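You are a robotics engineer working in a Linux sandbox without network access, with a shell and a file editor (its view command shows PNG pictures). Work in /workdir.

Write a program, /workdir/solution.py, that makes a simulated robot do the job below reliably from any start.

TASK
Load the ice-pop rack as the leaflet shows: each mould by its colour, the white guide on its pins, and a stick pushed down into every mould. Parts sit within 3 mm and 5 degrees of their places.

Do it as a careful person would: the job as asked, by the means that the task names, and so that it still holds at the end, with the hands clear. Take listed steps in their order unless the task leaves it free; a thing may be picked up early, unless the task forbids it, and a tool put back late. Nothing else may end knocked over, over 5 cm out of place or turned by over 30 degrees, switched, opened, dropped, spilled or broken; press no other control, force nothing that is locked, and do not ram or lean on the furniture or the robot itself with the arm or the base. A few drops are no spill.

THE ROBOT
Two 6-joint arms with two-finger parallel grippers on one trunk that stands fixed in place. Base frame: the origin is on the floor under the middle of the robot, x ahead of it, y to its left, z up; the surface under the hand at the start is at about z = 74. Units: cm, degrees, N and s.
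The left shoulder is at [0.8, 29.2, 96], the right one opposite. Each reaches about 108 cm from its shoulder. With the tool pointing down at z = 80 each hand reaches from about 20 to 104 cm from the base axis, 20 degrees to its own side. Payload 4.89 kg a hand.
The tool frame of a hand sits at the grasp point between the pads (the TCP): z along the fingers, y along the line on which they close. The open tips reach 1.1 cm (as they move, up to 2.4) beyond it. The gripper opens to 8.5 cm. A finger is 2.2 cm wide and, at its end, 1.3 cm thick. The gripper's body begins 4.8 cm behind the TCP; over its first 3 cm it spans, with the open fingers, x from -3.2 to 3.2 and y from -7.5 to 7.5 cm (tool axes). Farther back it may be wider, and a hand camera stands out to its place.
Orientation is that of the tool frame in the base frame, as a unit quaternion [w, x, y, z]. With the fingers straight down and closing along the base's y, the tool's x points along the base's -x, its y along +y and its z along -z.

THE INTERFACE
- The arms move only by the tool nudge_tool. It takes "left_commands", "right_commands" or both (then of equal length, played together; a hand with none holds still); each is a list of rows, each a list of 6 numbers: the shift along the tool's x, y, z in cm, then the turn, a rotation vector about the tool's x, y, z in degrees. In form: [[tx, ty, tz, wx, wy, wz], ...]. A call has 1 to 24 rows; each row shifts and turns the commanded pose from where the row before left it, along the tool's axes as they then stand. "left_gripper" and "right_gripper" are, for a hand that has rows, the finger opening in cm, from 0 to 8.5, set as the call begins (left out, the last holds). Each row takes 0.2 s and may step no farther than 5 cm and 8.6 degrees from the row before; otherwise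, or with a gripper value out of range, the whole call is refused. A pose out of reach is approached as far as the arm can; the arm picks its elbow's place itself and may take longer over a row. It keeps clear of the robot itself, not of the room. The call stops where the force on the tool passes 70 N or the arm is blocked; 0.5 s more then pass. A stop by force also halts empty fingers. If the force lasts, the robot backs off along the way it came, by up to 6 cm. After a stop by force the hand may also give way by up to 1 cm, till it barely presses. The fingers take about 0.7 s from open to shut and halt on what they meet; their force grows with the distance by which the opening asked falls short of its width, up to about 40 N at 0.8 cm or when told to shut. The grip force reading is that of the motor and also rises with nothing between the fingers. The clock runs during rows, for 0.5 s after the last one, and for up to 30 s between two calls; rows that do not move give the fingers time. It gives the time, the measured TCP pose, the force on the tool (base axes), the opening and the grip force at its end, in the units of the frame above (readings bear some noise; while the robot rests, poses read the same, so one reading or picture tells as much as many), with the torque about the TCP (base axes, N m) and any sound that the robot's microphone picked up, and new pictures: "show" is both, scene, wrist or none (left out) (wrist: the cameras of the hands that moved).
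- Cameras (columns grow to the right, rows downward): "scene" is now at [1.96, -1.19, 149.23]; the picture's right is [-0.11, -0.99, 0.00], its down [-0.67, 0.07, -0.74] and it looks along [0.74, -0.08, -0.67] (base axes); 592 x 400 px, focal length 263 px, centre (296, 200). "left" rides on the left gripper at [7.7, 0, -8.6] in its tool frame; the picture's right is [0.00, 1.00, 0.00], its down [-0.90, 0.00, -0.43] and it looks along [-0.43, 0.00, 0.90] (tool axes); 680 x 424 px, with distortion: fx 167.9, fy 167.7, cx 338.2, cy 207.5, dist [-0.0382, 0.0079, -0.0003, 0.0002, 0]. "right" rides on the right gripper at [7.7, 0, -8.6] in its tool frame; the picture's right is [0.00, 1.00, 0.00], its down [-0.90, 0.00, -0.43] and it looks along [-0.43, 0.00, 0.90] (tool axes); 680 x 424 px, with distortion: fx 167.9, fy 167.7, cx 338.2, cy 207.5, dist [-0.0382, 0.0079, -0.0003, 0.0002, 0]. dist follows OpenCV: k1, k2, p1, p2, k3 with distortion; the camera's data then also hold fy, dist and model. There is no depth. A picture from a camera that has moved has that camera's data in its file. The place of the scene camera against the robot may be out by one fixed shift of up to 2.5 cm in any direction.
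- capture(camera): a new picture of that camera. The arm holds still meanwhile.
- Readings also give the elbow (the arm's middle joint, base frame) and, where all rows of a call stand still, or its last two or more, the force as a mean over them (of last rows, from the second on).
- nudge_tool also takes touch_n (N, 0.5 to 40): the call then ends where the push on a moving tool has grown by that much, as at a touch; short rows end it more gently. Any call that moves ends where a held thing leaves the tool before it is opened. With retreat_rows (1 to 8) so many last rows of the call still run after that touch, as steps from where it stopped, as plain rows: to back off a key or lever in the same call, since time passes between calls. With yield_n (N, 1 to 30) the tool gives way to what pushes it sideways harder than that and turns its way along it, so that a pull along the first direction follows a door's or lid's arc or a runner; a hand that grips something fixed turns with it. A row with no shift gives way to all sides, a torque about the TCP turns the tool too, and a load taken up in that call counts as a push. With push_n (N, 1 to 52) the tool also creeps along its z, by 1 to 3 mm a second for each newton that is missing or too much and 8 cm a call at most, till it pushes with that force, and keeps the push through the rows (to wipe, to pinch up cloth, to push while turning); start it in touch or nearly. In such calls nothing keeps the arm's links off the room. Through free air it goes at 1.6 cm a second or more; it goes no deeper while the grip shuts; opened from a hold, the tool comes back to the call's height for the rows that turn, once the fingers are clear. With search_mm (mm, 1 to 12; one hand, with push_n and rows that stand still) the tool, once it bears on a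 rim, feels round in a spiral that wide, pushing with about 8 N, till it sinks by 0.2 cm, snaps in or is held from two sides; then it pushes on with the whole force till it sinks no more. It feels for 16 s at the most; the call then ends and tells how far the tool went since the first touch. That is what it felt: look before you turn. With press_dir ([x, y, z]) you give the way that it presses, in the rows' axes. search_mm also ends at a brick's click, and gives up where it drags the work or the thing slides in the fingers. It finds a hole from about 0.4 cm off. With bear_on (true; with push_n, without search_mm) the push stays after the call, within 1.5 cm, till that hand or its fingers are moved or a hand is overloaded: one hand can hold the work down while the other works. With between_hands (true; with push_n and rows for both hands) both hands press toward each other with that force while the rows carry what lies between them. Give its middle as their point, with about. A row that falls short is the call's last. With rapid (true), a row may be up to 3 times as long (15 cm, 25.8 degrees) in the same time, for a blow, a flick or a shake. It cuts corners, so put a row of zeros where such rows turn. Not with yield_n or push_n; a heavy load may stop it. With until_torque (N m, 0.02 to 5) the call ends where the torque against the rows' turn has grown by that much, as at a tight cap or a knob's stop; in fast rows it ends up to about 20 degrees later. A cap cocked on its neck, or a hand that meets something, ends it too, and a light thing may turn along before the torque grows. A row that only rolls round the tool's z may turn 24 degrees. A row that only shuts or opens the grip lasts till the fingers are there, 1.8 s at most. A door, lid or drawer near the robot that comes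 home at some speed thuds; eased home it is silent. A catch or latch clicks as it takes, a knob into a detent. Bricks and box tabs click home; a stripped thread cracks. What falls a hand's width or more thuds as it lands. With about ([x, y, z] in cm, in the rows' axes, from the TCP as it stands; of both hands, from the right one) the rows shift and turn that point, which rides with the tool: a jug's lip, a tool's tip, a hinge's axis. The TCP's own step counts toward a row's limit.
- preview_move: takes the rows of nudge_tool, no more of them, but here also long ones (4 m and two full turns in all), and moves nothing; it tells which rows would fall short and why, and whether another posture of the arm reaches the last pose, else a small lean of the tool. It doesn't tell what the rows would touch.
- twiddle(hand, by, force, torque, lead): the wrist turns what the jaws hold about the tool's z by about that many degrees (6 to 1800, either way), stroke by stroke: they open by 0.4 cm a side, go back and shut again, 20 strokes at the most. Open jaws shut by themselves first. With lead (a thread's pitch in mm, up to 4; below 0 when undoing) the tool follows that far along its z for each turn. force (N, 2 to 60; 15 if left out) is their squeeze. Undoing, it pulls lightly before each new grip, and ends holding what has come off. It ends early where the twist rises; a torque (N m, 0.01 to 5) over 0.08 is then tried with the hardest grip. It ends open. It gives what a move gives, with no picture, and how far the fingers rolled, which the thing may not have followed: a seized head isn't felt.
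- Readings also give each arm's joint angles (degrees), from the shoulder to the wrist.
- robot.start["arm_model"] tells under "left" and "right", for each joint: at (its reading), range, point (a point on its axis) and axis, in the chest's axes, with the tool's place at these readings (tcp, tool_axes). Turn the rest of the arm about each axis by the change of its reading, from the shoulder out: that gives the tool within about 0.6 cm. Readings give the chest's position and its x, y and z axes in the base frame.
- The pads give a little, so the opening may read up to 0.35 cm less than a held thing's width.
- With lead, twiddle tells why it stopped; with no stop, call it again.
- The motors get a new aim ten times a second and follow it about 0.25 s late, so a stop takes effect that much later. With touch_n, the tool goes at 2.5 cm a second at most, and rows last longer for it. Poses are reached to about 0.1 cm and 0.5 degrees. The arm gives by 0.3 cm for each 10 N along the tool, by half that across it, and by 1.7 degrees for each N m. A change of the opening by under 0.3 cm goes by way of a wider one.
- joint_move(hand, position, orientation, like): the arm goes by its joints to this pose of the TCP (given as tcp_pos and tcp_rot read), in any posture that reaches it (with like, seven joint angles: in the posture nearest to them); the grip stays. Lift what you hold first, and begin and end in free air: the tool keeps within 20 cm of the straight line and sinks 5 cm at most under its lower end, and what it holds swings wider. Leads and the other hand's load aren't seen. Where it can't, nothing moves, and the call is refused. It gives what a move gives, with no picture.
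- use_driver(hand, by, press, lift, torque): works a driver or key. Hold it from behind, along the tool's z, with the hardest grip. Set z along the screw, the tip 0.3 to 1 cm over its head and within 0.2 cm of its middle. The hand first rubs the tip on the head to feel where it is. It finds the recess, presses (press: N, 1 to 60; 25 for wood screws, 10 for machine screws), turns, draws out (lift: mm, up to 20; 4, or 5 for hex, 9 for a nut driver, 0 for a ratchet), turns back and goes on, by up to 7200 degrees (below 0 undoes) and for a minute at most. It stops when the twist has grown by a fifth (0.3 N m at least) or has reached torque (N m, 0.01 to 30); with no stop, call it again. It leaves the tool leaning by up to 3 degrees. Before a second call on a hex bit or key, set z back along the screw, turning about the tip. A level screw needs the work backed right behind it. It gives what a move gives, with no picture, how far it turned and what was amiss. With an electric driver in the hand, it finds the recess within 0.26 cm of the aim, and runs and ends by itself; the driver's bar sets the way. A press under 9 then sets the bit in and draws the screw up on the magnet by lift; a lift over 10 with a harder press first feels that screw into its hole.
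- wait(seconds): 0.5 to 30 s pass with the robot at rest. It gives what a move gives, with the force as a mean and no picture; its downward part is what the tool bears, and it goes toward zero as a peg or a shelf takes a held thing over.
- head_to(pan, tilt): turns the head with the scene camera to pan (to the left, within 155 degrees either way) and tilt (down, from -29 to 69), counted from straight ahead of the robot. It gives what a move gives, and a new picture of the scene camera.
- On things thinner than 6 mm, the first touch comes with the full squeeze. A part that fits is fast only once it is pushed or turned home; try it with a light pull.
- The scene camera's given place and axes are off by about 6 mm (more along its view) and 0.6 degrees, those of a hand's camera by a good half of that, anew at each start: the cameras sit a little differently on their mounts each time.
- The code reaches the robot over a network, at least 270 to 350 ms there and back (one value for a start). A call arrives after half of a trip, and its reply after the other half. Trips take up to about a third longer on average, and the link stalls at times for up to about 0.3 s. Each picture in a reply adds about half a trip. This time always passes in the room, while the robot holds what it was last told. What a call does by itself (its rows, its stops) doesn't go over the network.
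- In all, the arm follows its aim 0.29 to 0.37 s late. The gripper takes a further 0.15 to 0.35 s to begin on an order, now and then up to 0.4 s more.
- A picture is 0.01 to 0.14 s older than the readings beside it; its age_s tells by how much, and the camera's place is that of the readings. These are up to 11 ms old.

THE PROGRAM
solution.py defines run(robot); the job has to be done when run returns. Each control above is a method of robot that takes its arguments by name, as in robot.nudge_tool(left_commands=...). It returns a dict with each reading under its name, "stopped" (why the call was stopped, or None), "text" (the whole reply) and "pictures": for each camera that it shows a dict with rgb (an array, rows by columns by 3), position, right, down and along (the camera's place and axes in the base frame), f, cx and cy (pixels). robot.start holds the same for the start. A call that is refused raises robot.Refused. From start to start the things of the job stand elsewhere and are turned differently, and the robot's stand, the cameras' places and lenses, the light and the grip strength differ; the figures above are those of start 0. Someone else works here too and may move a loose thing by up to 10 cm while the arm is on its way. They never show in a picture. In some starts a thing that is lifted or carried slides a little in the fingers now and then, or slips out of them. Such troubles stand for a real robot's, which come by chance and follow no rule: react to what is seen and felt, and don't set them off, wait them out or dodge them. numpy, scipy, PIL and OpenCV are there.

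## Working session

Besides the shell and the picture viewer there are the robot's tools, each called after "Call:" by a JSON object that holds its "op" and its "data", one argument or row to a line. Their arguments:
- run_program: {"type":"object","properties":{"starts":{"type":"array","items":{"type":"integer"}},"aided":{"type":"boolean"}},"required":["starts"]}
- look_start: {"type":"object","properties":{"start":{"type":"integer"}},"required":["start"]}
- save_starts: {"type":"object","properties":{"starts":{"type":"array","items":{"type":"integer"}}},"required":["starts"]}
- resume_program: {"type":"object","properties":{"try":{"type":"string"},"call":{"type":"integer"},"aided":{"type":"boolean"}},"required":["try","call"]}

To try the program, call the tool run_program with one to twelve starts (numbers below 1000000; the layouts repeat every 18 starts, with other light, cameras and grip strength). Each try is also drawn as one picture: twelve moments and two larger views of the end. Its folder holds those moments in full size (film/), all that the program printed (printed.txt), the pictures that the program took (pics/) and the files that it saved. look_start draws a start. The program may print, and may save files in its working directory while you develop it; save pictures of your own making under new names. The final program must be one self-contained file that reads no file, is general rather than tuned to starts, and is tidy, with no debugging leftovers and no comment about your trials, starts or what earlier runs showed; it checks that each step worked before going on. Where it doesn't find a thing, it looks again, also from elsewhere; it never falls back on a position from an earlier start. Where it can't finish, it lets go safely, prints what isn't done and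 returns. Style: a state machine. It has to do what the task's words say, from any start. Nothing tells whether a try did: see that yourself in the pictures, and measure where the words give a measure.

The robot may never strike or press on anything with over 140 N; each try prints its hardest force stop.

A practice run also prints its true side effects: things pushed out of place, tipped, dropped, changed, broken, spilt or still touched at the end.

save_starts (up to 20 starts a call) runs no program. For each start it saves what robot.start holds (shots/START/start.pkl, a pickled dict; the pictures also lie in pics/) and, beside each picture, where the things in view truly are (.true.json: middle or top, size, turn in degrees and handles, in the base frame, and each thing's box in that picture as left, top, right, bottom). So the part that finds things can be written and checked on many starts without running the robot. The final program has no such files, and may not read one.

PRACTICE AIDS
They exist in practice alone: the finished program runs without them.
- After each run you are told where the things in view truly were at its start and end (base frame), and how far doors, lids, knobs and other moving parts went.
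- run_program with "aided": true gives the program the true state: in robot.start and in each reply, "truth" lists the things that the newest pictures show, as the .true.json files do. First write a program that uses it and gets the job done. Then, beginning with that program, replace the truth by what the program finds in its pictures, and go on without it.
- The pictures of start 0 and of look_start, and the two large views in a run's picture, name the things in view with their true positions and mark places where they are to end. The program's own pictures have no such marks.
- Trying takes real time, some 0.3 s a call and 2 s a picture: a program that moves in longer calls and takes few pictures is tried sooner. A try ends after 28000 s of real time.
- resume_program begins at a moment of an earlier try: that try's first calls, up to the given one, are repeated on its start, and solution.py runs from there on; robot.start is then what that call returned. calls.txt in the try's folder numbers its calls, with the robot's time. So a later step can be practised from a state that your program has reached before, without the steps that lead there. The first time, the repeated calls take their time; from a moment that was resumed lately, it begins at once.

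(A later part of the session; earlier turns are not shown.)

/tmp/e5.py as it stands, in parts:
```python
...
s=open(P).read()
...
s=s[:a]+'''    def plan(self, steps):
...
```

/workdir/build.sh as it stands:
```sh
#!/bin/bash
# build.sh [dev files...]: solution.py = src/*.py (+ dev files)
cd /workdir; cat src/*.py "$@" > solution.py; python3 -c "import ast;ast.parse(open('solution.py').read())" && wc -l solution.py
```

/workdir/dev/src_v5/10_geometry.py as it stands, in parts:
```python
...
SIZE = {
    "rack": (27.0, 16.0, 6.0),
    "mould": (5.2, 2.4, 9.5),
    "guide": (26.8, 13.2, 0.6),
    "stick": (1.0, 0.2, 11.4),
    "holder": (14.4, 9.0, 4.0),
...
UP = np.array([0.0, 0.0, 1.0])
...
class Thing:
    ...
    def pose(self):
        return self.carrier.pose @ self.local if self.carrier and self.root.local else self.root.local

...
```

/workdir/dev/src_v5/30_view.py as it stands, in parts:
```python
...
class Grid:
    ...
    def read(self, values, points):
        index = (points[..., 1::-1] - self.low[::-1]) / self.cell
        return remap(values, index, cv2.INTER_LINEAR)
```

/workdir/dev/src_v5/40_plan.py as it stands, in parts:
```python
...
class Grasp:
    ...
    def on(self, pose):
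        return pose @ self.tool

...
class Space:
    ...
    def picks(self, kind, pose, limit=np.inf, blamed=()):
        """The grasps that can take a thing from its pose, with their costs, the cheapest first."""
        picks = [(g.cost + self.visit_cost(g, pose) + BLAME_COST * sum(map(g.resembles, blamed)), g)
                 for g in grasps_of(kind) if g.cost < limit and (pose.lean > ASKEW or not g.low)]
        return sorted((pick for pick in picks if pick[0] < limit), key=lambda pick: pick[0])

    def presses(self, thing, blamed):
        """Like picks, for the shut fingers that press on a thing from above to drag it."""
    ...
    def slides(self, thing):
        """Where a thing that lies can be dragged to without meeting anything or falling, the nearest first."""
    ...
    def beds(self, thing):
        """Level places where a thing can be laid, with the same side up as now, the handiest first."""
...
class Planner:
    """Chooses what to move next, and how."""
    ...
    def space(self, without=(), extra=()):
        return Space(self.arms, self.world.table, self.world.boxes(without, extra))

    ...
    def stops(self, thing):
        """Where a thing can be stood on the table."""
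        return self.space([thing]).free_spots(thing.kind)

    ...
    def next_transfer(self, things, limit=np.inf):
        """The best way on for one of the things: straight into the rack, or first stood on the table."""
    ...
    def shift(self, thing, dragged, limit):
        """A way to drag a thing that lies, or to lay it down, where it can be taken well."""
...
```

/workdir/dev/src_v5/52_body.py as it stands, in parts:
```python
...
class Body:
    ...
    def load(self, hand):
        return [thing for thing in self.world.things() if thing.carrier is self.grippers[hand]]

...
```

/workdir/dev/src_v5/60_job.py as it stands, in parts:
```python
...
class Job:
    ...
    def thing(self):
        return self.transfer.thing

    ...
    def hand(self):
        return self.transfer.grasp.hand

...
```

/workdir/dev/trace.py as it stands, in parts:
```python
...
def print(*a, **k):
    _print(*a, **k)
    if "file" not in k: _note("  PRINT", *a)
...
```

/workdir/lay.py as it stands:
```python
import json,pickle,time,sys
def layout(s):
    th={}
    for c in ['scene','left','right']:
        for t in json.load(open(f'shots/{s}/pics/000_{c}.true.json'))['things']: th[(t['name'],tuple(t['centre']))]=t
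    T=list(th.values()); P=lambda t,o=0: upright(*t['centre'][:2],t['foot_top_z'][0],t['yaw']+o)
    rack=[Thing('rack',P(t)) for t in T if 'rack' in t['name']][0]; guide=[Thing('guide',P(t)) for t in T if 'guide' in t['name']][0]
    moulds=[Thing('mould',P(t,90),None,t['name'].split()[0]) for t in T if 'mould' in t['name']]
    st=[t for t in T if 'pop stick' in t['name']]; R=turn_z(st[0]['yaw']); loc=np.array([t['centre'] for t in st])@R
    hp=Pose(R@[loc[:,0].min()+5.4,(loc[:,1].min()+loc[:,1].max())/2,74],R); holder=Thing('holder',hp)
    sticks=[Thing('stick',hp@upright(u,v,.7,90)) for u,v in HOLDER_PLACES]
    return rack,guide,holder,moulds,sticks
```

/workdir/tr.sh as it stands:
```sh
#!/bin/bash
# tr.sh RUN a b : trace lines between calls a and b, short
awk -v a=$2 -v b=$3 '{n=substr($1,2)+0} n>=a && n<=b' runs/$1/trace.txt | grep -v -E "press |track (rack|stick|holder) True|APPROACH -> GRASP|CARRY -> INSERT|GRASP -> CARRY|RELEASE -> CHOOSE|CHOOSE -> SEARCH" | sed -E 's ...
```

Call:
{"op": "run_program", "data": {
  "starts": [92,93,94,95,96,97,98,99,100,101,102,103]
}}

```text
start 92: the program ran to its end; ended at 1016 s after 341 calls; force stops 0; side effects: none; picture: runs/022_start92/film.png
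truly, at the start (base frame, cm): ice-pop rack middle [76.4, -18.7, 79.9], turned -91.0 degrees; mamey mould middle [83.5, 7.0, 79.2], turned -95.0 degrees; mamey mould middle [65.9, 13.2, 78.7], turned -29.0 degrees; lime mould middle [83.1, 1.8, 79.2], turned -95.0 degrees; lime mould middle [82.8, 26.3, 78.7], turned 107.0 degrees; hibiscus mould middle [83.9, 12.2, 79.2], turned -95.0 degrees; hibiscus mould middle [75.1, 2.4, 79.2], turned -95.0 degrees; pineapple mould middle [84.3, 17.3, 79.2], turned -95.0 degrees; pineapple mould middle [75.5, 7.6, 79.2], turned -95.0 degrees; slotted stick guide middle [96.8, -25.1, 75.7], turned -93.0 degrees; ice-pop stick middle [78.2, -36.4, 80.4], turned -85.0 degrees; ice-pop stick middle [83.2, -36.2, 80.4], turned -85.0 degrees; ice-pop stick middle [78.5, -40.0, 80.4], turned -85.0 degrees; ice-pop stick middle [83.5, -39.7, 80.4], turned -85.0 degrees; ice-pop stick middle [78.9, -43.5, 80.4], turned -85.0 degrees; ice-pop stick middle [83.9, -43.3, 80.4], turned -85.0 degrees
truly, at the end (base frame, cm): ice-pop rack middle [76.4, -18.7, 79.9], turned -91.0 degrees; mamey mould middle [73.2, -10.4, 79.4], turned -91.0 degrees; lime mould middle [73.1, -15.9, 79.4], turned 89.0 degrees; hibiscus mould middle [72.9, -21.3, 79.4], turned -91.0 degrees; pineapple mould middle [72.9, -26.8, 79.4], turned -91.0 degrees; slotted stick guide middle [76.4, -18.7, 85.9], turned -91.0 degrees; ice-pop stick middle [79.9, -10.5, 83.7], turned -91.0 degrees; ice-pop stick middle [79.8, -16.0, 83.7], turned -91.0 degrees; ice-pop stick middle [79.8, -21.5, 83.7], turned -91.0 degrees; ice-pop stick middle [79.6, -27.0, 83.7], turned -91.0 degrees; ice-pop stick middle [72.9, -21.3, 83.7], turned -91.0 degrees; ice-pop stick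 middle [72.8, -26.9, 83.7], turned -91.0 degrees; ice-pop stick middle [73.1, -10.3, 83.7], turned 89.0 degrees; ice-pop stick middle [73.1, -15.8, 83.7], turned -92.0 degrees
The stick stopped 6.8 cm above its place.
The rack is loaded.

start 93: the program ran to its end; ended at 1178 s after 370 calls; force stops 0; side effects: none; picture: runs/022_start93/film.png
truly, at the start (base frame, cm): ice-pop rack middle [82.9, -12.9, 79.9], turned -98.0 degrees; mamey mould middle [89.2, 12.9, 79.2], turned -90.0 degrees; mamey mould middle [71.7, 16.4, 78.7], turned -41.0 degrees; lime mould middle [89.2, 7.7, 79.2], turned -90.0 degrees; lime mould middle [80.8, 33.0, 78.7], turned 170.0 degrees; hibiscus mould middle [89.2, 18.1, 79.2], turned -90.0 degrees; hibiscus mould middle [72.5, 6.5, 78.7], turned -106.0 degrees; pineapple mould middle [89.2, 23.3, 79.2], turned -90.0 degrees; pineapple mould middle [81.2, 12.9, 79.2], turned -90.0 degrees; slotted stick guide middle [102.7, -2.2, 75.7], turned -93.0 degrees; ice-pop stick middle [79.5, -34.5, 80.4], turned -101.0 degrees; ice-pop stick middle [84.4, -35.6, 80.4], turned -101.0 degrees; ice-pop stick middle [78.8, -38.0, 80.4], turned -101.0 degrees; ice-pop stick middle [83.7, -39.2, 80.4], turned -101.0 degrees; ice-pop stick middle [78.1, -41.5, 80.4], turned -101.0 degrees; ice-pop stick middle [83.0, -42.7, 80.4], turned -101.0 degrees
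truly, at the end (base frame, cm): ice-pop rack middle [82.9, -12.9, 79.9], turned -98.0 degrees; mamey mould middle [80.8, -4.3, 79.4], turned -98.0 degrees; lime mould middle [79.9, -9.8, 79.5], turned -98.0 degrees; hibiscus mould middle [79.1, -15.2, 79.4], turned -98.0 degrees; pineapple mould middle [78.4, -20.6, 79.4], turned -98.0 degrees; slotted stick guide middle [82.9, -12.9, 85.9], turned -98.0 degrees; ice-pop stick middle [85.9, -16.1, 83.7], turned -98.0 degrees; ice-pop stick middle [85.2, -21.6, 83.7], turned -98.0 degrees; ice-pop stick middle [86.7, -10.6, 83.7], turned -98.0 degrees; ice-pop stick middle [87.5, -5.2, 83.7], turned -98.0 degrees; ice-pop stick middle [78.3, -20.5, 83.7], turned 82.0 degrees; ice-pop stick middle [79.1, -15.1, 83.7], turned 82.0 degrees; ice-pop stick middle [80.8, -4.2, 83.7], turned 82.0 degrees; ice-pop stick middle [80.0, -9.7, 83.7], turned 82.0 degrees
The rack is loaded.

start 94: the program ran to its end; ended at 1032 s after 334 calls; force stops 0; side effects: none; picture: runs/022_start94/film.png
truly, at the start (base frame, cm): ice-pop rack middle [75.5, -13.2, 79.9], turned -89.0 degrees; mamey mould middle [83.9, 12.1, 79.2], turned -93.0 degrees; mamey mould middle [76.2, 17.7, 79.2], turned -93.0 degrees; lime mould middle [96.1, 9.2, 78.7], turned 28.0 degrees; lime mould middle [74.0, 33.2, 78.7], turned -161.0 degrees; hibiscus mould middle [84.2, 17.3, 79.2], turned -93.0 degrees; hibiscus mould middle [75.7, 7.3, 79.2], turned -93.0 degrees; pineapple mould middle [96.8, 18.2, 78.7], turned -43.0 degrees; pineapple mould middle [75.9, 12.5, 79.2], turned -93.0 degrees; slotted stick guide middle [95.1, -11.8, 75.7], turned 98.0 degrees; ice-pop stick middle [77.2, -37.3, 80.4], turned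 -60.0 degrees; ice-pop stick middle [81.7, -35.0, 80.4], turned -60.0 degrees; ice-pop stick middle [79.0, -40.4, 80.4], turned -60.0 degrees; ice-pop stick middle [83.5, -38.1, 80.4], turned -60.0 degrees; ice-pop stick middle [80.8, -43.6, 80.4], turned -60.0 degrees; ice-pop stick middle [85.3, -41.3, 80.4], turned -60.0 degrees
truly, at the end (base frame, cm): ice-pop rack middle [75.5, -13.2, 79.9], turned -89.0 degrees; mamey mould middle [72.0, -5.0, 79.4], turned -88.0 degrees; lime mould middle [72.1, -10.5, 79.4], turned 92.0 degrees; hibiscus mould middle [72.2, -16.1, 79.4], turned -88.0 degrees; pineapple mould middle [72.4, -21.6, 79.4], turned -89.0 degrees; slotted stick guide middle [75.6, -13.2, 85.9], turned 91.0 degrees; ice-pop stick middle [78.9, -10.4, 83.7], turned 92.0 degrees; ice-pop stick middle [79.0, -15.9, 83.7], turned 91.0 degrees; ice-pop stick middle [78.8, -4.9, 83.7], turned 92.0 degrees; ice-pop stick middle [79.2, -21.4, 83.7], turned 92.0 degrees; ice-pop stick middle [72.2, -16.1, 83.7], turned 91.0 degrees; ice-pop stick middle [72.3, -21.5, 83.7], turned -89.0 degrees; ice-pop stick middle [71.9, -5.0, 83.7], turned -89.0 degrees; ice-pop stick middle [72.2, -10.6, 83.7], turned -89.0 degrees
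The rack is loaded.

start 95: the program ran to its end; ended at 1051 s after 346 calls; force stops 0; side effects: none; picture: runs/022_start95/film.png
truly, at the start (base frame, cm): ice-pop rack middle [70.8, -12.0, 79.9], turned -94.0 degrees; mamey mould middle [80.0, 11.6, 79.2], turned -96.0 degrees; mamey mould middle [72.6, 17.6, 79.2], turned -96.0 degrees; lime mould middle [79.5, 6.5, 79.2], turned -96.0 degrees; lime mould middle [73.3, 27.8, 78.7], turned 170.0 degrees; hibiscus mould middle [80.5, 16.8, 79.2], turned -96.0 degrees; hibiscus mould middle [71.5, 7.3, 79.2], turned -96.0 degrees; pineapple mould middle [88.8, 22.5, 78.7], turned -96.0 degrees; pineapple mould middle [64.5, 11.2, 78.7], turned -38.0 degrees; slotted stick guide middle [89.1, -12.1, 75.7], turned -89.0 degrees; ice-pop stick middle [77.9, -29.4, 80.4], turned -91.0 degrees; ice-pop stick middle [82.9, -29.7, 80.4], turned -91.0 degrees; ice-pop stick middle [77.8, -32.9, 80.4], turned -91.0 degrees; ice-pop stick middle [82.8, -33.3, 80.4], turned -91.0 degrees; ice-pop stick middle [77.8, -36.5, 80.4], turned -91.0 degrees; ice-pop stick middle [82.7, -36.9, 80.4], turned -91.0 degrees
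truly, at the end (base frame, cm): ice-pop rack middle [70.8, -12.0, 79.9], turned -94.0 degrees; mamey mould middle [68.1, -3.6, 79.4], turned -94.0 degrees; lime mould middle [67.6, -9.1, 79.4], turned -94.0 degrees; hibiscus mould middle [67.2, -14.5, 79.4], turned -93.0 degrees; pineapple mould middle [67.0, -19.9, 79.4], turned -94.0 degrees; slotted stick guide middle [70.9, -12.0, 85.9], turned -94.0 degrees; ice-pop stick middle [74.7, -3.9, 83.7], turned -93.0 degrees; ice-pop stick middle [74.4, -9.4, 83.7], turned -93.0 degrees; ice-pop stick middle [74.1, -15.0, 83.7], turned -94.0 degrees; ice-pop stick middle [73.8, -20.4, 83.7], turned -93.0 degrees; ice-pop stick middle [67.0, -20.0, 83.7], turned -93.0 degrees; ice-pop stick middle [67.3, -14.6, 83.7], turned -93.0 degrees; ice-pop stick middle [68.0, -3.6, 83.7], turned 86.0 degrees; ice-pop stick middle [67.7, -9.0, 83.7], turned -94.0 degrees; guide cap middle [69.2, 46.0, 75.4], turned -90.0 degrees
The rack is loaded.

start 96: the program ran to its end; ended at 1014 s after 325 calls; force stops 0; side effects: none; picture: runs/022_start96/film.png
truly, at the start (base frame, cm): ice-pop rack middle [71.1, -17.5, 79.9], turned -83.0 degrees; mamey mould middle [79.2, 7.9, 79.2], turned -90.0 degrees; mamey mould middle [63.6, 16.2, 78.7], turned -169.0 degrees; lime mould middle [79.2, 2.7, 79.2], turned -90.0 degrees; lime mould middle [77.3, 25.7, 78.7], turned 103.0 degrees; hibiscus mould middle [79.2, 13.1, 79.2], turned -90.0 degrees; hibiscus mould middle [71.2, 2.7, 79.2], turned -90.0 degrees; pineapple mould middle [79.2, 18.3, 79.2], turned -90.0 degrees; pineapple mould middle [62.4, 5.9, 78.7], turned -57.0 degrees; slotted stick guide middle [93.1, -14.3, 75.7], turned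 -88.0 degrees; ice-pop stick middle [77.0, -38.5, 80.4], turned -80.0 degrees; ice-pop stick middle [82.0, -37.8, 80.4], turned -80.0 degrees; ice-pop stick middle [77.7, -42.0, 80.4], turned -80.0 degrees; ice-pop stick middle [82.6, -41.4, 80.4], turned -80.0 degrees; ice-pop stick middle [78.3, -45.6, 80.4], turned -80.0 degrees; ice-pop stick middle [83.3, -44.9, 80.4], turned -80.0 degrees
truly, at the end (base frame, cm): ice-pop rack middle [71.1, -17.5, 79.9], turned -83.0 degrees; mamey mould middle [66.8, -9.8, 79.4], turned -83.0 degrees; lime mould middle [67.3, -15.1, 79.4], turned -83.0 degrees; hibiscus mould middle [68.0, -20.7, 79.4], turned -83.0 degrees; pineapple mould middle [68.7, -26.1, 79.4], turned -83.0 degrees; slotted stick guide middle [71.1, -17.5, 85.9], turned -83.0 degrees; ice-pop stick middle [73.6, -8.9, 83.7], turned -83.0 degrees; ice-pop stick middle [74.2, -14.3, 83.7], turned -83.0 degrees; ice-pop stick middle [74.7, -19.8, 83.7], turned -83.0 degrees; ice-pop stick middle [75.4, -25.3, 83.7], turned -83.0 degrees; ice-pop stick middle [68.0, -20.7, 83.7], turned 97.0 degrees; ice-pop stick middle [68.6, -26.1, 83.7], turned -83.0 degrees; ice-pop stick middle [66.8, -9.7, 83.7], turned -84.0 degrees; ice-pop stick middle [67.4, -15.1, 83.7], turned -83.0 degrees; cross handle middle [66.7, 55.0, 74.9], turned -90.0 degrees; guide cap middle [69.2, 41.0, 75.4], turned -90.0 degrees
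The rack is loaded.

start 97: the program ran to its end; ended at 1036 s after 335 calls; force stops 0; side effects: none; picture: runs/022_start97/film.png
truly, at the start (base frame, cm): ice-pop rack middle [64.7, -12.5, 79.9], turned -90.0 degrees; mamey mould middle [81.4, 10.2, 78.7], turned 170.0 degrees; mamey mould middle [63.6, 16.0, 79.2], turned -92.0 degrees; lime mould middle [71.3, 5.4, 79.2], turned -92.0 degrees; lime mould middle [64.1, 34.1, 78.7], turned -57.0 degrees; hibiscus mould middle [71.6, 15.8, 79.2], turned -92.0 degrees; hibiscus mould middle [63.3, 5.6, 79.2], turned -92.0 degrees; pineapple mould middle [88.8, 26.5, 78.7], turned 120.0 degrees; pineapple mould middle [63.4, 10.8, 79.2], turned -92.0 degrees; slotted stick guide middle [85.8, -10.4, 75.7], turned -93.0 degrees; ice-pop stick middle [71.8, -29.9, 80.4], turned -96.0 degrees; ice-pop stick middle [76.7, -30.6, 80.4], turned -96.0 degrees; ice-pop stick middle [71.4, -33.4, 80.4], turned -96.0 degrees; ice-pop stick middle [76.3, -34.2, 80.4], turned -96.0 degrees; ice-pop stick middle [71.0, -37.0, 80.4], turned -96.0 degrees; ice-pop stick middle [75.9, -37.8, 80.4], turned -96.0 degrees
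truly, at the end (base frame, cm): ice-pop rack middle [64.7, -12.5, 79.9], turned -90.0 degrees; mamey mould middle [61.3, -4.3, 79.4], turned 90.0 degrees; lime mould middle [61.3, -9.8, 79.4], turned -90.0 degrees; hibiscus mould middle [61.3, -15.3, 79.4], turned -90.0 degrees; pineapple mould middle [61.3, -20.8, 79.4], turned 90.0 degrees; slotted stick guide middle [64.7, -12.6, 85.9], turned -90.0 degrees; ice-pop stick middle [61.3, -20.8, 83.7], turned -90.0 degrees; ice-pop stick middle [68.2, -4.3, 83.7], turned -90.0 degrees; ice-pop stick middle [68.1, -9.8, 83.7], turned -90.0 degrees; ice-pop stick middle [68.1, -15.4, 83.7], turned -90.0 degrees; ice-pop stick middle [68.0, -20.8, 83.7], turned -90.0 degrees; ice-pop stick middle [61.3, -15.2, 83.7], turned -90.0 degrees; ice-pop stick middle [61.4, -9.7, 83.7], turned -90.0 degrees; ice-pop stick middle [61.3, -4.4, 83.7], turned 90.0 degrees; guide cap middle [64.2, 46.0, 75.4], turned -90.0 degrees; cross handle middle [61.7, 60.0, 74.9], turned -90.0 degrees
The rack is loaded.

start 98: the program ran to its end; ended at 1039 s after 338 calls; force stops 0; side effects: none; picture: runs/022_start98/film.png
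truly, at the start (base frame, cm): ice-pop rack middle [71.7, -20.8, 79.9], turned -90.0 degrees; mamey mould middle [79.2, 2.9, 79.2], turned -90.0 degrees; mamey mould middle [71.2, 8.1, 79.2], turned -90.0 degrees; lime mould middle [90.7, -4.5, 78.7], turned -138.0 degrees; lime mould middle [63.3, 15.1, 78.7], turned -7.0 degrees; hibiscus mould middle [79.2, 8.1, 79.2], turned -90.0 degrees; hibiscus mould middle [71.2, -2.3, 79.2], turned -90.0 degrees; pineapple mould middle [79.6, 24.4, 78.7], turned -126.0 degrees; pineapple mould middle [71.2, 2.9, 79.2], turned -90.0 degrees; slotted stick guide middle [90.0, -22.0, 75.7], turned -90.0 degrees; ice-pop stick middle [73.5, -39.8, 80.4], turned -80.0 degrees; ice-pop stick middle [78.5, -39.2, 80.4], turned -80.0 degrees; ice-pop stick middle [74.1, -43.4, 80.4], turned -80.0 degrees; ice-pop stick middle [79.1, -42.7, 80.4], turned -80.0 degrees; ice-pop stick middle [74.8, -46.9, 80.4], turned -80.0 degrees; ice-pop stick middle [79.7, -46.2, 80.4], turned -80.0 degrees
truly, at the end (base frame, cm): ice-pop rack middle [71.7, -20.8, 79.9], turned -90.0 degrees; mamey mould middle [68.3, -12.4, 79.4], turned -90.0 degrees; lime mould middle [68.2, -18.0, 79.4], turned -89.0 degrees; hibiscus mould middle [68.3, -23.5, 79.4], turned -91.0 degrees; pineapple mould middle [68.2, -29.1, 79.4], turned 90.0 degrees; slotted stick guide middle [71.7, -20.7, 85.9], turned -90.0 degrees; ice-pop stick middle [68.2, -23.5, 83.7], turned -90.0 degrees; ice-pop stick middle [68.2, -29.0, 83.7], turned -90.0 degrees; ice-pop stick middle [75.0, -12.6, 83.7], turned -90.0 degrees; ice-pop stick middle [75.0, -18.0, 83.7], turned -90.0 degrees; ice-pop stick middle [75.1, -23.5, 83.7], turned -90.0 degrees; ice-pop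 stick middle [75.1, -29.0, 83.7], turned -90.0 degrees; ice-pop stick middle [68.2, -12.4, 83.7], turned 90.0 degrees; ice-pop stick middle [68.3, -17.9, 83.7], turned -90.0 degrees; cross handle middle [66.7, 50.0, 74.9], turned -90.0 degrees; guide cap middle [69.2, 36.0, 75.4], turned -90.0 degrees
The rack is loaded.

start 99: the program ran to its end; ended at 1071 s after 335 calls; force stops 0; side effects: none; picture: runs/022_start99/film.png
truly, at the start (base frame, cm): ice-pop rack middle [65.6, -18.6, 79.9], turned -92.0 degrees; mamey mould middle [91.2, 9.1, 78.7], turned -143.0 degrees; mamey mould middle [66.2, 13.1, 79.2], turned -90.0 degrees; lime mould middle [84.2, 6.9, 78.7], turned -38.0 degrees; lime mould middle [57.9, 20.4, 78.7], turned -14.0 degrees; hibiscus mould middle [74.2, 13.1, 79.2], turned -90.0 degrees; hibiscus mould middle [66.2, 2.7, 79.2], turned -90.0 degrees; pineapple mould middle [63.5, 31.1, 78.7], turned 100.0 degrees; pineapple mould middle [66.2, 7.9, 79.2], turned -90.0 degrees; slotted stick guide middle [83.4, -15.0, 75.7], turned -92.0 degrees; ice-pop stick middle [73.7, -37.6, 80.4], turned -87.0 degrees; ice-pop stick middle [78.7, -37.6, 80.4], turned -87.0 degrees; ice-pop stick middle [73.9, -41.2, 80.4], turned -87.0 degrees; ice-pop stick middle [78.9, -41.2, 80.4], turned -87.0 degrees; ice-pop stick middle [74.1, -44.8, 80.4], turned -87.0 degrees; ice-pop stick middle [79.1, -44.8, 80.4], turned -87.0 degrees
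truly, at the end (base frame, cm): ice-pop rack middle [65.6, -18.6, 79.9], turned -92.0 degrees; mamey mould middle [62.5, -10.3, 79.4], turned -92.0 degrees; lime mould middle [62.4, -15.7, 79.4], turned -92.0 degrees; hibiscus mould middle [62.1, -21.3, 79.4], turned -92.0 degrees; pineapple mould middle [61.9, -26.8, 79.4], turned 88.0 degrees; slotted stick guide middle [65.6, -18.6, 85.9], turned -92.0 degrees; ice-pop stick middle [69.3, -10.5, 83.7], turned -92.0 degrees; ice-pop stick middle [69.2, -16.1, 83.7], turned -92.0 degrees; ice-pop stick middle [68.8, -21.5, 83.7], turned -92.0 degrees; ice-pop stick middle [68.7, -27.1, 83.7], turned -92.0 degrees; ice-pop stick middle [62.0, -21.2, 83.7], turned 88.0 degrees; ice-pop stick middle [61.8, -26.7, 83.7], turned 88.0 degrees; ice-pop stick middle [62.5, -10.3, 83.7], turned 87.0 degrees; ice-pop stick middle [62.3, -15.7, 83.7], turned -92.0 degrees; guide cap middle [64.2, 41.0, 75.4], turned -90.0 degrees; cross handle middle [61.7, 55.0, 74.9], turned -90.0 degrees
The rack is loaded.

start 100: the program ran to its end; ended at 1051 s after 354 calls; force stops 0; side effects: none; picture: runs/022_start100/film.png
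truly, at the start (base frame, cm): ice-pop rack middle [81.4, -27.6, 79.9], turned -91.0 degrees; mamey mould middle [89.2, -2.1, 79.2], turned -90.0 degrees; mamey mould middle [73.4, -1.5, 78.7], turned -148.0 degrees; lime mould middle [99.5, -11.0, 78.7], turned -93.0 degrees; lime mould middle [81.2, 8.3, 79.2], turned -90.0 degrees; hibiscus mould middle [89.2, 3.1, 79.2], turned -90.0 degrees; hibiscus mould middle [81.2, -7.3, 79.2], turned -90.0 degrees; pineapple mould middle [88.1, 17.1, 78.7], turned 4.0 degrees; pineapple mould middle [81.2, -2.1, 79.2], turned -90.0 degrees; slotted stick guide middle [104.0, -28.6, 75.7], turned -93.0 degrees; ice-pop stick middle [88.7, -47.0, 80.4], turned -111.0 degrees; ice-pop stick middle [93.2, -49.0, 80.4], turned -111.0 degrees; ice-pop stick middle [87.4, -50.4, 80.4], turned -111.0 degrees; ice-pop stick middle [92.0, -52.4, 80.4], turned -111.0 degrees; ice-pop stick middle [86.1, -53.8, 80.4], turned -111.0 degrees; ice-pop stick middle [90.7, -55.8, 80.4], turned -111.0 degrees
truly, at the end (base frame, cm): ice-pop rack middle [81.4, -27.6, 79.9], turned -91.0 degrees; mamey mould middle [78.2, -19.4, 79.4], turned -90.0 degrees; mamey mould middle [84.9, -19.4, 79.4], turned 89.0 degrees; lime mould middle [78.1, -24.9, 79.4], turned -91.0 degrees; lime mould middle [84.8, -25.0, 79.4], turned -90.0 degrees; hibiscus mould middle [78.0, -30.3, 79.4], turned -91.0 degrees; hibiscus mould middle [84.8, -30.5, 79.4], turned -90.0 degrees; pineapple mould middle [78.0, -35.9, 79.4], turned -90.0 degrees; pineapple mould middle [84.8, -35.9, 79.4], turned -90.0 degrees; slotted stick guide middle [81.4, -27.7, 85.9], turned -91.0 degrees; ice-pop stick middle [77.9, -30.3, 83.7], turned -91.0 degrees; ice-pop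 stick middle [77.9, -35.9, 83.7], turned -91.0 degrees; ice-pop stick middle [85.0, -19.4, 83.7], turned -90.0 degrees; ice-pop stick middle [84.9, -24.9, 83.7], turned -91.0 degrees; ice-pop stick middle [84.7, -35.9, 83.7], turned -90.0 degrees; ice-pop stick middle [84.7, -30.5, 83.7], turned -90.0 degrees
The rack is loaded.

start 101: the program ran to its end; ended at 823 s after 183 calls; force stops 0; side effects: none; picture: runs/022_start101/film.png
truly, at the start (base frame, cm): ice-pop rack middle [77.4, -28.8, 79.9], turned -90.0 degrees; mamey mould middle [85.6, -3.3, 79.2], turned -92.0 degrees; mamey mould middle [69.1, -1.1, 78.7], turned 113.0 degrees; lime mould middle [85.4, -8.5, 79.2], turned -92.0 degrees; lime mould middle [69.9, 14.3, 78.7], turned 140.0 degrees; hibiscus mould middle [85.8, 1.9, 79.2], turned -92.0 degrees; hibiscus mould middle [68.7, -8.3, 78.7], turned 139.0 degrees; pineapple mould middle [79.3, 14.7, 78.7], turned -109.0 degrees; pineapple mould middle [77.6, -3.0, 79.2], turned -92.0 degrees; slotted stick guide middle [94.4, -26.2, 75.7], turned -90.0 degrees; ice-pop stick middle [91.6, -44.3, 80.4], turned -99.0 degrees; ice-pop stick middle [91.0, -47.8, 80.4], turned -99.0 degrees; ice-pop stick middle [95.9, -48.9, 80.4], turned -99.0 degrees; ice-pop stick middle [90.4, -51.4, 80.4], turned -99.0 degrees; ice-pop stick middle [95.3, -52.4, 80.4], turned -99.0 degrees; ice-pop stick middle [89.8, -54.9, 80.4], turned -99.0 degrees
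truly, at the end (base frame, cm): ice-pop rack middle [77.4, -28.8, 79.9], turned -90.0 degrees; mamey mould middle [74.0, -20.6, 79.4], turned -90.0 degrees; mamey mould middle [81.0, -20.7, 79.4], turned 90.0 degrees; lime mould middle [80.8, -26.2, 79.4], turned -90.0 degrees; lime mould middle [67.1, 17.3, 75.1], turned 136.0 degrees; hibiscus mould middle [73.9, -31.6, 79.4], turned -90.0 degrees; hibiscus mould middle [80.9, -31.6, 79.4], turned 90.0 degrees; pineapple mould middle [74.1, -37.2, 79.5], turned -90.0 degrees; pineapple mould middle [80.9, -37.2, 79.4], turned -90.0 degrees; slotted stick guide middle [94.4, -26.2, 75.7], turned -90.0 degrees; ice-pop stick middle [91.6, -44.3, 80.4], turned -99.0 degrees; ice-pop stick middle [96.5, -45.3, 80.4], turned -99.0 degrees; ice-pop stick middle [91.0, -47.8, 80.4], turned -99.0 degrees; ice-pop stick middle [95.9, -48.9, 80.4], turned -99.0 degrees; ice-pop stick middle [90.4, -51.4, 80.4], turned -99.0 degrees; ice-pop stick middle [95.3, -52.4, 80.4], turned -99.0 degrees
The lime mould left the fingers.
No way was found to move the lime mould.
No way was found to move the lime mould.
No way was found to move the lime mould.
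Not in the rack: lime mould, guide, stick, stick, stick, stick, stick, stick, stick, stick

start 102: the program ran to its end; ended at 1118 s after 363 calls; force stops 0; side effects: none; picture: runs/022_start102/film.png
truly, at the start (base frame, cm): ice-pop rack middle [67.5, -26.2, 79.9], turned -89.0 degrees; mamey mould middle [74.2, -2.1, 79.2], turned -90.0 degrees; mamey mould middle [57.1, 1.7, 78.7], turned 19.0 degrees; lime mould middle [74.2, -7.3, 79.2], turned -90.0 degrees; lime mould middle [57.6, 9.6, 78.7], turned 123.0 degrees; hibiscus mould middle [74.2, 3.1, 79.2], turned -90.0 degrees; hibiscus mould middle [57.6, -7.4, 78.7], turned -70.0 degrees; pineapple mould middle [80.0, 16.2, 78.7], turned 17.0 degrees; pineapple mould middle [66.2, -2.1, 79.2], turned -90.0 degrees; slotted stick guide middle [85.0, -27.0, 75.7], turned -90.0 degrees; ice-pop stick middle [61.3, -48.0, 80.4], turned -100.0 degrees; ice-pop stick middle [66.2, -49.2, 80.4], turned -100.0 degrees; ice-pop stick middle [60.7, -51.6, 80.4], turned -100.0 degrees; ice-pop stick middle [65.6, -52.7, 80.4], turned -100.0 degrees; ice-pop stick middle [60.0, -55.1, 80.4], turned -100.0 degrees; ice-pop stick middle [64.9, -56.3, 80.4], turned -100.0 degrees
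truly, at the end (base frame, cm): ice-pop rack middle [67.5, -26.2, 79.9], turned -89.0 degrees; mamey mould middle [63.9, -18.1, 79.4], turned -89.0 degrees; lime mould middle [64.1, -23.4, 79.4], turned 91.0 degrees; hibiscus mould middle [64.1, -29.1, 79.4], turned -89.0 degrees; pineapple mould middle [64.3, -34.6, 79.4], turned -89.0 degrees; slotted stick guide middle [67.5, -26.1, 85.9], turned -89.0 degrees; ice-pop stick middle [64.0, -23.4, 83.7], turned -89.0 degrees; ice-pop stick middle [64.2, -28.9, 83.7], turned -89.0 degrees; ice-pop stick middle [64.2, -34.4, 83.7], turned -88.0 degrees; ice-pop stick middle [70.8, -17.8, 83.7], turned -89.0 degrees; ice-pop stick middle [70.9, -23.4, 83.7], turned -89.0 degrees; ice-pop stick middle [70.9, -28.9, 83.7], turned -89.0 degrees; ice-pop stick middle [71.0, -34.3, 83.7], turned -89.0 degrees; ice-pop stick middle [64.0, -17.9, 83.7], turned -88.0 degrees; cross handle middle [61.7, 45.0, 74.9], turned -90.0 degrees; star nozzle middle [65.2, 59.0, 76.8], turned -90.0 degrees
The lime mould stopped 5.3 cm above its place.
The hibiscus mould stopped 5.3 cm above its place.
The rack is loaded.

start 103: the program ran to its end; ended at 1188 s after 362 calls; force stops 0; side effects: none; picture: runs/022_start103/film.png
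truly, at the start (base frame, cm): ice-pop rack middle [66.3, -21.1, 79.9], turned -96.0 degrees; mamey mould middle [76.1, 2.7, 79.2], turned -91.0 degrees; mamey mould middle [68.2, 8.0, 79.2], turned -91.0 degrees; lime mould middle [76.0, -2.5, 79.2], turned -91.0 degrees; lime mould middle [63.5, 24.8, 78.7], turned -117.0 degrees; hibiscus mould middle [76.2, 7.9, 79.2], turned -91.0 degrees; hibiscus mould middle [57.8, -2.6, 78.7], turned -80.0 degrees; pineapple mould middle [84.1, 19.7, 78.7], turned 95.0 degrees; pineapple mould middle [68.1, 2.8, 79.2], turned -91.0 degrees; slotted stick guide middle [86.8, -26.4, 75.7], turned -95.0 degrees; ice-pop stick middle [62.9, -45.4, 80.4], turned -73.0 degrees; ice-pop stick middle [67.8, -44.2, 80.4], turned -73.0 degrees; ice-pop stick middle [64.0, -48.9, 80.4], turned -73.0 degrees; ice-pop stick middle [68.9, -47.6, 80.4], turned -73.0 degrees; ice-pop stick middle [65.1, -52.3, 80.4], turned -73.0 degrees; ice-pop stick middle [69.9, -51.0, 80.4], turned -73.0 degrees
truly, at the end (base frame, cm): ice-pop rack middle [66.3, -21.1, 79.9], turned -96.0 degrees; mamey mould middle [63.7, -12.4, 79.4], turned -96.0 degrees; lime mould middle [63.2, -17.9, 79.4], turned -96.0 degrees; hibiscus mould middle [62.6, -23.5, 79.4], turned -96.0 degrees; pineapple mould middle [62.0, -29.0, 79.4], turned 84.0 degrees; slotted stick guide middle [66.3, -21.1, 85.9], turned -96.0 degrees; ice-pop stick middle [70.6, -13.2, 83.7], turned 84.0 degrees; ice-pop stick middle [70.0, -18.7, 83.7], turned 84.0 degrees; ice-pop stick middle [69.4, -24.2, 83.7], turned 84.0 degrees; ice-pop stick middle [68.9, -29.6, 83.7], turned 84.0 degrees; ice-pop stick middle [62.6, -23.4, 83.7], turned 85.0 degrees; ice-pop stick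 middle [62.1, -28.9, 83.7], turned 84.0 degrees; ice-pop stick middle [63.8, -12.5, 83.7], turned 84.0 degrees; ice-pop stick middle [63.3, -18.0, 83.7], turned -95.0 degrees; cross handle middle [61.7, 50.0, 74.9], turned -90.0 degrees; guide cap middle [64.2, 36.0, 75.4], turned -90.0 degrees
The stick left the fingers.
The rack is loaded.
```

```bash
cd /workdir; ./tr.sh 022_start101 0 999 170 | grep -n -E "lime|PRINT|STOP" | head -40;  ./tr.sh 022_start103 0 999 170 | grep -B6 -A14 "left the fingers"; cat t46.py t45.py t47.py
```

```text
14:[33 139] CHOOSE -> APPROACH 1.7 lime mould at [69.9 14.3 73.95] right w2.4 grip 9.1 short 0 tilt -0 yaw 50 cost 0.0 goal rack [ 2.75 -3.4 0.7 ] lean 0
15:[34 144] track lime mould True 1.00/63 
16:[35 149] track lime mould True 0.97/63 
17:[38 155] track lime mould True 0.65/63 
18:[41 164] STOP stopped in row 13 (right hand): the held thing left the tool ['heard: thud'] [69.76 14.05 97.07] F [ 0.2 0.3 -0.1] 0.0
19:[43 167] PRINT The lime mould left the fingers.
21:[48 183] find lime mould False 0.40/42 0.75/4 
22:[48 183] guess lime mould 4 [67.02 17.22 75.16] [-0.72 0.69 -0.04] [1.61 4. ] 
23:[52 204] guess lime mould 4 [67.09 17.23 74.83] [-0.72 0.7 -0.01] [1.59 4. ] 
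24:[52 204] accept lime mould True 
34:[71 288] CHOOSE -> APPROACH 20.3 lime mould at [85.37 -8.55 74.47] right w2.4 grip 9.1 short 0 tilt -0 yaw -2 cost 0.0 goal rack [ 2.75 -3.4 0.7 ] lean 0
35:[72 311] track lime mould True 0.95/63 
36:[73 315] track lime mould True 1.00/63 
37:[76 322] track lime mould True 0.59/63 
38:[80 333] track_held lime mould True 0.95/43 local [0. 0.06 9.62]
39:[82 338] track_held lime mould True 0.98/43 local [-0.03 0.05 9.63]
41:[89 357] stands lime mould True 0.98/63 
74:[165 669] PRINT No way was found to move the lime mould.
76:[170 706] find lime mould False 0.40/42 0.88/17 
77:[170 706] guess lime mould 4 [67.08 17.22 75.1 ] [-0.72 0.7 -0.01] [1.64 4. ] 
78:[174 726] guess lime mould 4 [67.1 17.24 74.83] [-0.71 0.7 -0.02] [1.6 4. ] 
79:[174 726] accept lime mould True 
81:[174 726] PRINT No way was found to move the lime mould.
83:[178 767] find lime mould False 0.69/42 0.74/42 
84:[178 767] guess lime mould 4 [67.07 17.21 75.22] [-0.72 0.69 -0.01] [1.6 3.98] 
85:[182 790] guess lime mould 4 [67.07 17.27 74.84] [-0.71 0.7 -0.01] [1.59 4. ] 
86:[182 790] accept lime mould True 
88:[182 790] PRINT No way was found to move the lime mould.
90:[183 823] PRINT Not in the rack: lime mould, guide, stick, stick, stick, stick, stick, stick, stick, stick
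[259 821] CHOOSE -> APPROACH 0.6 stick at [ 69.8 -50.93 74.7 ] right w0.2 grip 10.4 short 0 tilt 20 yaw -163 cost 2.0 goal rack [-8.25 3.4 4. ] lean 0
[270 858] track_tip stick True local [ 3.85 0.08 11.28]
[277 877] INSERT -> RELEASE 0.1 
[279 883] stands stick None 
[279 883] CHOOSE -> APPROACH 0.6 stick at [ 64.97 -52.34 74.7 ] right w0.2 grip 10.4 short 0 tilt 25 yaw -163 cost 4.4 goal rack [-2.75 3.4 4. ] lean 0
[288 911] STOP stopped in row 11 (right hand): the held thing left the tool [] [ 65.74 -52.12 102.23] F [0.2 0.1 0.6] 0.0
[290 915] PRINT The stick left the fingers.
[290 915] GRASP -> CHOOSE 0.2 
[295 936] guess stick 4 [ 64.91 -52.31 80.49] [-0.05 -0.01 1. ] [1.05 2.72] 
[299 966] guess stick 4 [ 64.88 -52.36 80.5 ] [-0.06 0. 1. ] [1.19 2.88] 
[299 966] accept stick True 
[299 966] SEARCH -> CHOOSE 40.4 
[299 966] CHOOSE -> APPROACH 0.6 stick at [ 64.97 -52.32 74.7 ] right w0.2 grip 10.4 short 0 tilt 30 yaw -163 cost 4.3 goal rack [-2.75 3.4 4. ] lean 0
[310 1023] track_tip stick True local [ 5.52 0.12 10.66]
[317 1043] INSERT -> RELEASE 0.1 
[319 1048] stands stick None 
[319 1048] CHOOSE -> APPROACH 0.4 stick at [ 70.82 -54.27 74.7 ] right w1.0 grip 10.4 short 0 tilt 15 yaw -73 cost 7.2 goal rack [2.75 3.4 4. ] lean 0
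[328 1078] track_tip stick True local [ 2.55 -0.12 11.82]
[334 1095] INSERT -> RELEASE 0.1 
[336 1101] stands stick None 
[336 1101] CHOOSE -> APPROACH 0.3 stick at [ 66.04 -55.74 74.7 ] right w1.0 grip 10.4 short 0 tilt 15 yaw -73 cost 6.5 goal rack [8.25 3.4 4. ] lean 0
exec(open('/workdir/load.py').read())
C=pickle.load(open('cases.pkl','rb'))
def topmap(w,t,k=4):
    g=w.table.grid; P=g.points(TABLE_Z)
    im=np.zeros(P.shape[:2]+(3,),np.uint8); im[w.table._from_edges>0]=(120,100,70); im[w.table._from_strangers==0]=(90,0,90)
    im=cv2.resize(im,None,fx=k,fy=k,interpolation=cv2.INTER_NEAREST)
    px=lambda q:np.int32((np.asarray(q)[...,1::-1]-g.low[::-1])/g.cell*k)
    for x in w.things():
        for b in x.boxes(): cv2.polylines(im,[cv2.convexHull(px(b.lattice(2)))],True,(255,0,0) if x is t else (255,255,255))
    cv2.circle(im,tuple(px(t.pose(SIZE[t.kind][2]*UP))),3,(255,255,0),-1)
    i,j=px(t.pose(5*UP))[::-1]; im=np.pad(im,((200,200),(200,200),(0,0)))
    return im[i+50:i+350,j+20:j+380][::-1,::-1].copy()
ims=[]
for key in sys.argv[1:]:
    w,t,arms=C[key]; im=topmap(w,t); cv2.putText(im,key+' z%.0f'%t.pose(5*UP)[2],(5,15),0,.5,(255,255,255)); ims.append(im)
sheet(ims,4)
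exec(open('/workdir/load.py').read())
def desc(t):
    g=t.grasp; return f"{g.hand[0]} w{g.width} grip {g.grip:.1f} cost {t.cost:.1f} -> {t.goal.carrier and t.goal.carrier.kind or ('bed' if t.goal.pose.lean>45 else 'stop')} {'' if t.goal.carrier else np.round(t.goal.pose(SIZE[t.thing.kind][2]/2*UP))} {t.short or ''}"
C=pickle.load(open('cases.pkl','rb')); A=sys.argv[1:]; import os; WAYS=int(os.environ.get('WAYS',3))
keys=list(C)[int(A[0])::2] if A[0] in '01' else A
for key in keys:
    w,t,arms=C[key]; p=Planner(w,arms); t0=time.time(); c=t.pose(SIZE[t.kind][2]/2*UP); out=[]
    for leg in range(4):
        tr=p.rescue(t); out.append(desc(tr) if tr else 'NONE')
        if not tr or tr.goal.carrier or tr.goal.pose.lean<20: break
        t.put(tr.goal.pose)
    print(key,np.round(c),' | '.join(out),'%.0fs'%(time.time()-t0),flush=True)
# collect fallen cases of traced runs into cases.pkl
exec(open('/workdir/rl.py').read()); import os,re
C=pickle.load(open('cases.pkl','rb')) if os.path.exists('cases.pkl') else {}
if not C:
    for kind in ('mould','stick'):
        for k in '01': C.update({kind[0]+'%s/%d'%key:v for key,v in pickle.load(open(f'fallen_{kind}{k}.pkl','rb')).items()})
for run in sys.argv[1:]:
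    R=Run(run)
    for n,name in re.findall(r'\[(\d+) \d+\]\s+accept (.*?) True',open(R.path+'/trace.txt').read()):
        w,arms=world_at(R,int(n)); ts=[t for t in w.things() if t.name==name and t.pose.lean>20 and t.carrier is None]
        if ts: C[f"{ts[-1].kind[0]}{run[:3]}_{run.split('start')[1]}/{n}"]=(w,ts[-1],arms)
pickle.dump(C,open('cases.pkl','wb')); print(len(C))
```

View /workdir/runs/022_start101/film.png

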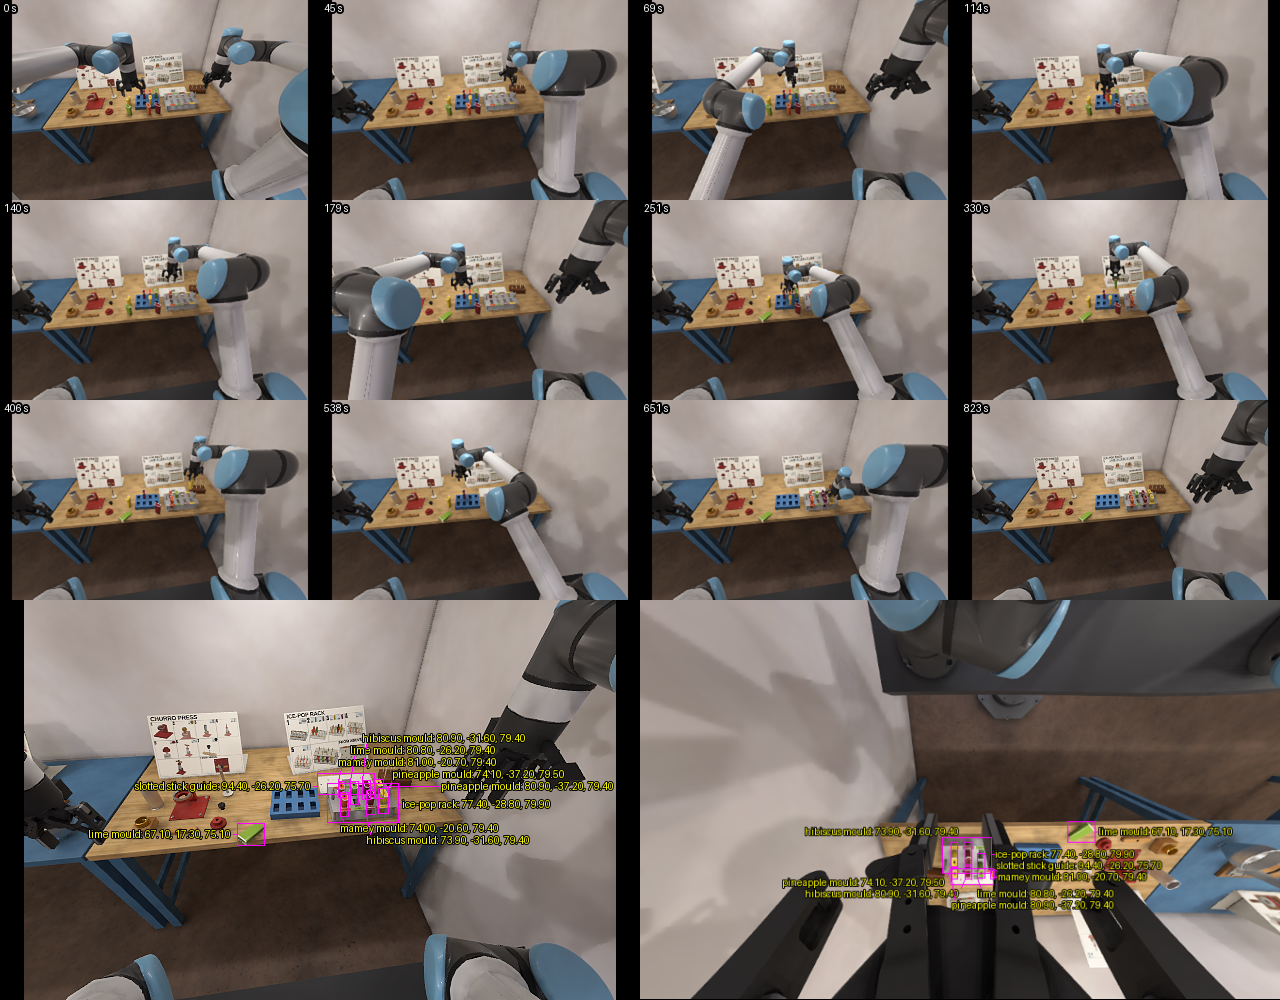

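```bash
cd /workdir; export OMP_NUM_THREADS=1; ./build.sh; python3 t47.py 022_start101 021_start86 021_start88 021_start91 021_start87 021_start89 021_start90 021_start85; cat > t53.py <<'E'
exec(open('/workdir/load.py').read())
C=pickle.load(open('cases.pkl','rb')); 
def desc(t):
    if not t: return None
    g=t.grasp; return f"{g.hand[0]} w{g.width} grip {g.grip:.1f} cost {t.cost:.1f} -> {t.goal.carrier and t.goal.carrier.kind or ('bed' if t.goal.pose.lean>45 else 'stop')} {'' if t.goal.carrier else np.round(t.goal.pose(SIZE[t.thing.kind][2]/2*UP))} {t.short or ''}"
for key in sys.argv[1:]:
    w,t,arms=C[key]; p=Planner(w,arms); s=p.space([t]); picks=s.picks(t.kind,t.pose)
    print(key,t.pose(5*UP).round(1),t.pose.R[:,2].round(2),len(picks),[(round(c,1),g.hand[0],g.width,g.grip,round(np.degrees(np.arctan2(-g.tool.R[2,0], -g.tool.R[2,2]))),round(g.on(t.pose).yaw)) for c,g in picks[:12]])
    print(' stops',len(p.stops(t)),'beds',len(s.beds(t)),'slides',len(s.slides(t)),'presses',[round(c,1) for c,g in s.presses(t,[])[:3]])
    print(' carry',desc(p.next_transfer([t],60))); print(' lay',desc(p.shift(t,False,60))); print(' drag',desc(p.shift(t,True,60)))
E
python3 t53.py m022_101/52 m022_101/174; python3 t46.py m022_101/52 m022_101/174 m021_88/197 m021_91/172
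```

```text
2110 solution.py
116
m022_101/52 [66.9 17.4 74.8] [-0.72  0.7  -0.01] 0 []
 stops 24 beds 48 slides 7 presses [np.float64(0.6), np.float64(0.6), np.float64(0.6)]
 carry None
 lay None
 drag NoneTraceback (most recent call last):
  File "/workdir/t53.py", line 7, in <module>
    w,t,arms=C[key]; p=Planner(w,arms); s=p.space([t]); picks=s.picks(t.kind,t.pose)
             ~^^^^^
KeyError: 'm022_101/174'
Traceback (most recent call last):
  File "/workdir/t46.py", line 15, in <module>
    w,t,arms=C[key]; im=topmap(w,t); cv2.putText(im,key+' z%.0f'%t.pose(5*UP)[2],(5,15),0,.5,(255,255,255)); ims.append(im)
             ~^^^^^
KeyError: 'm022_101/174'
```

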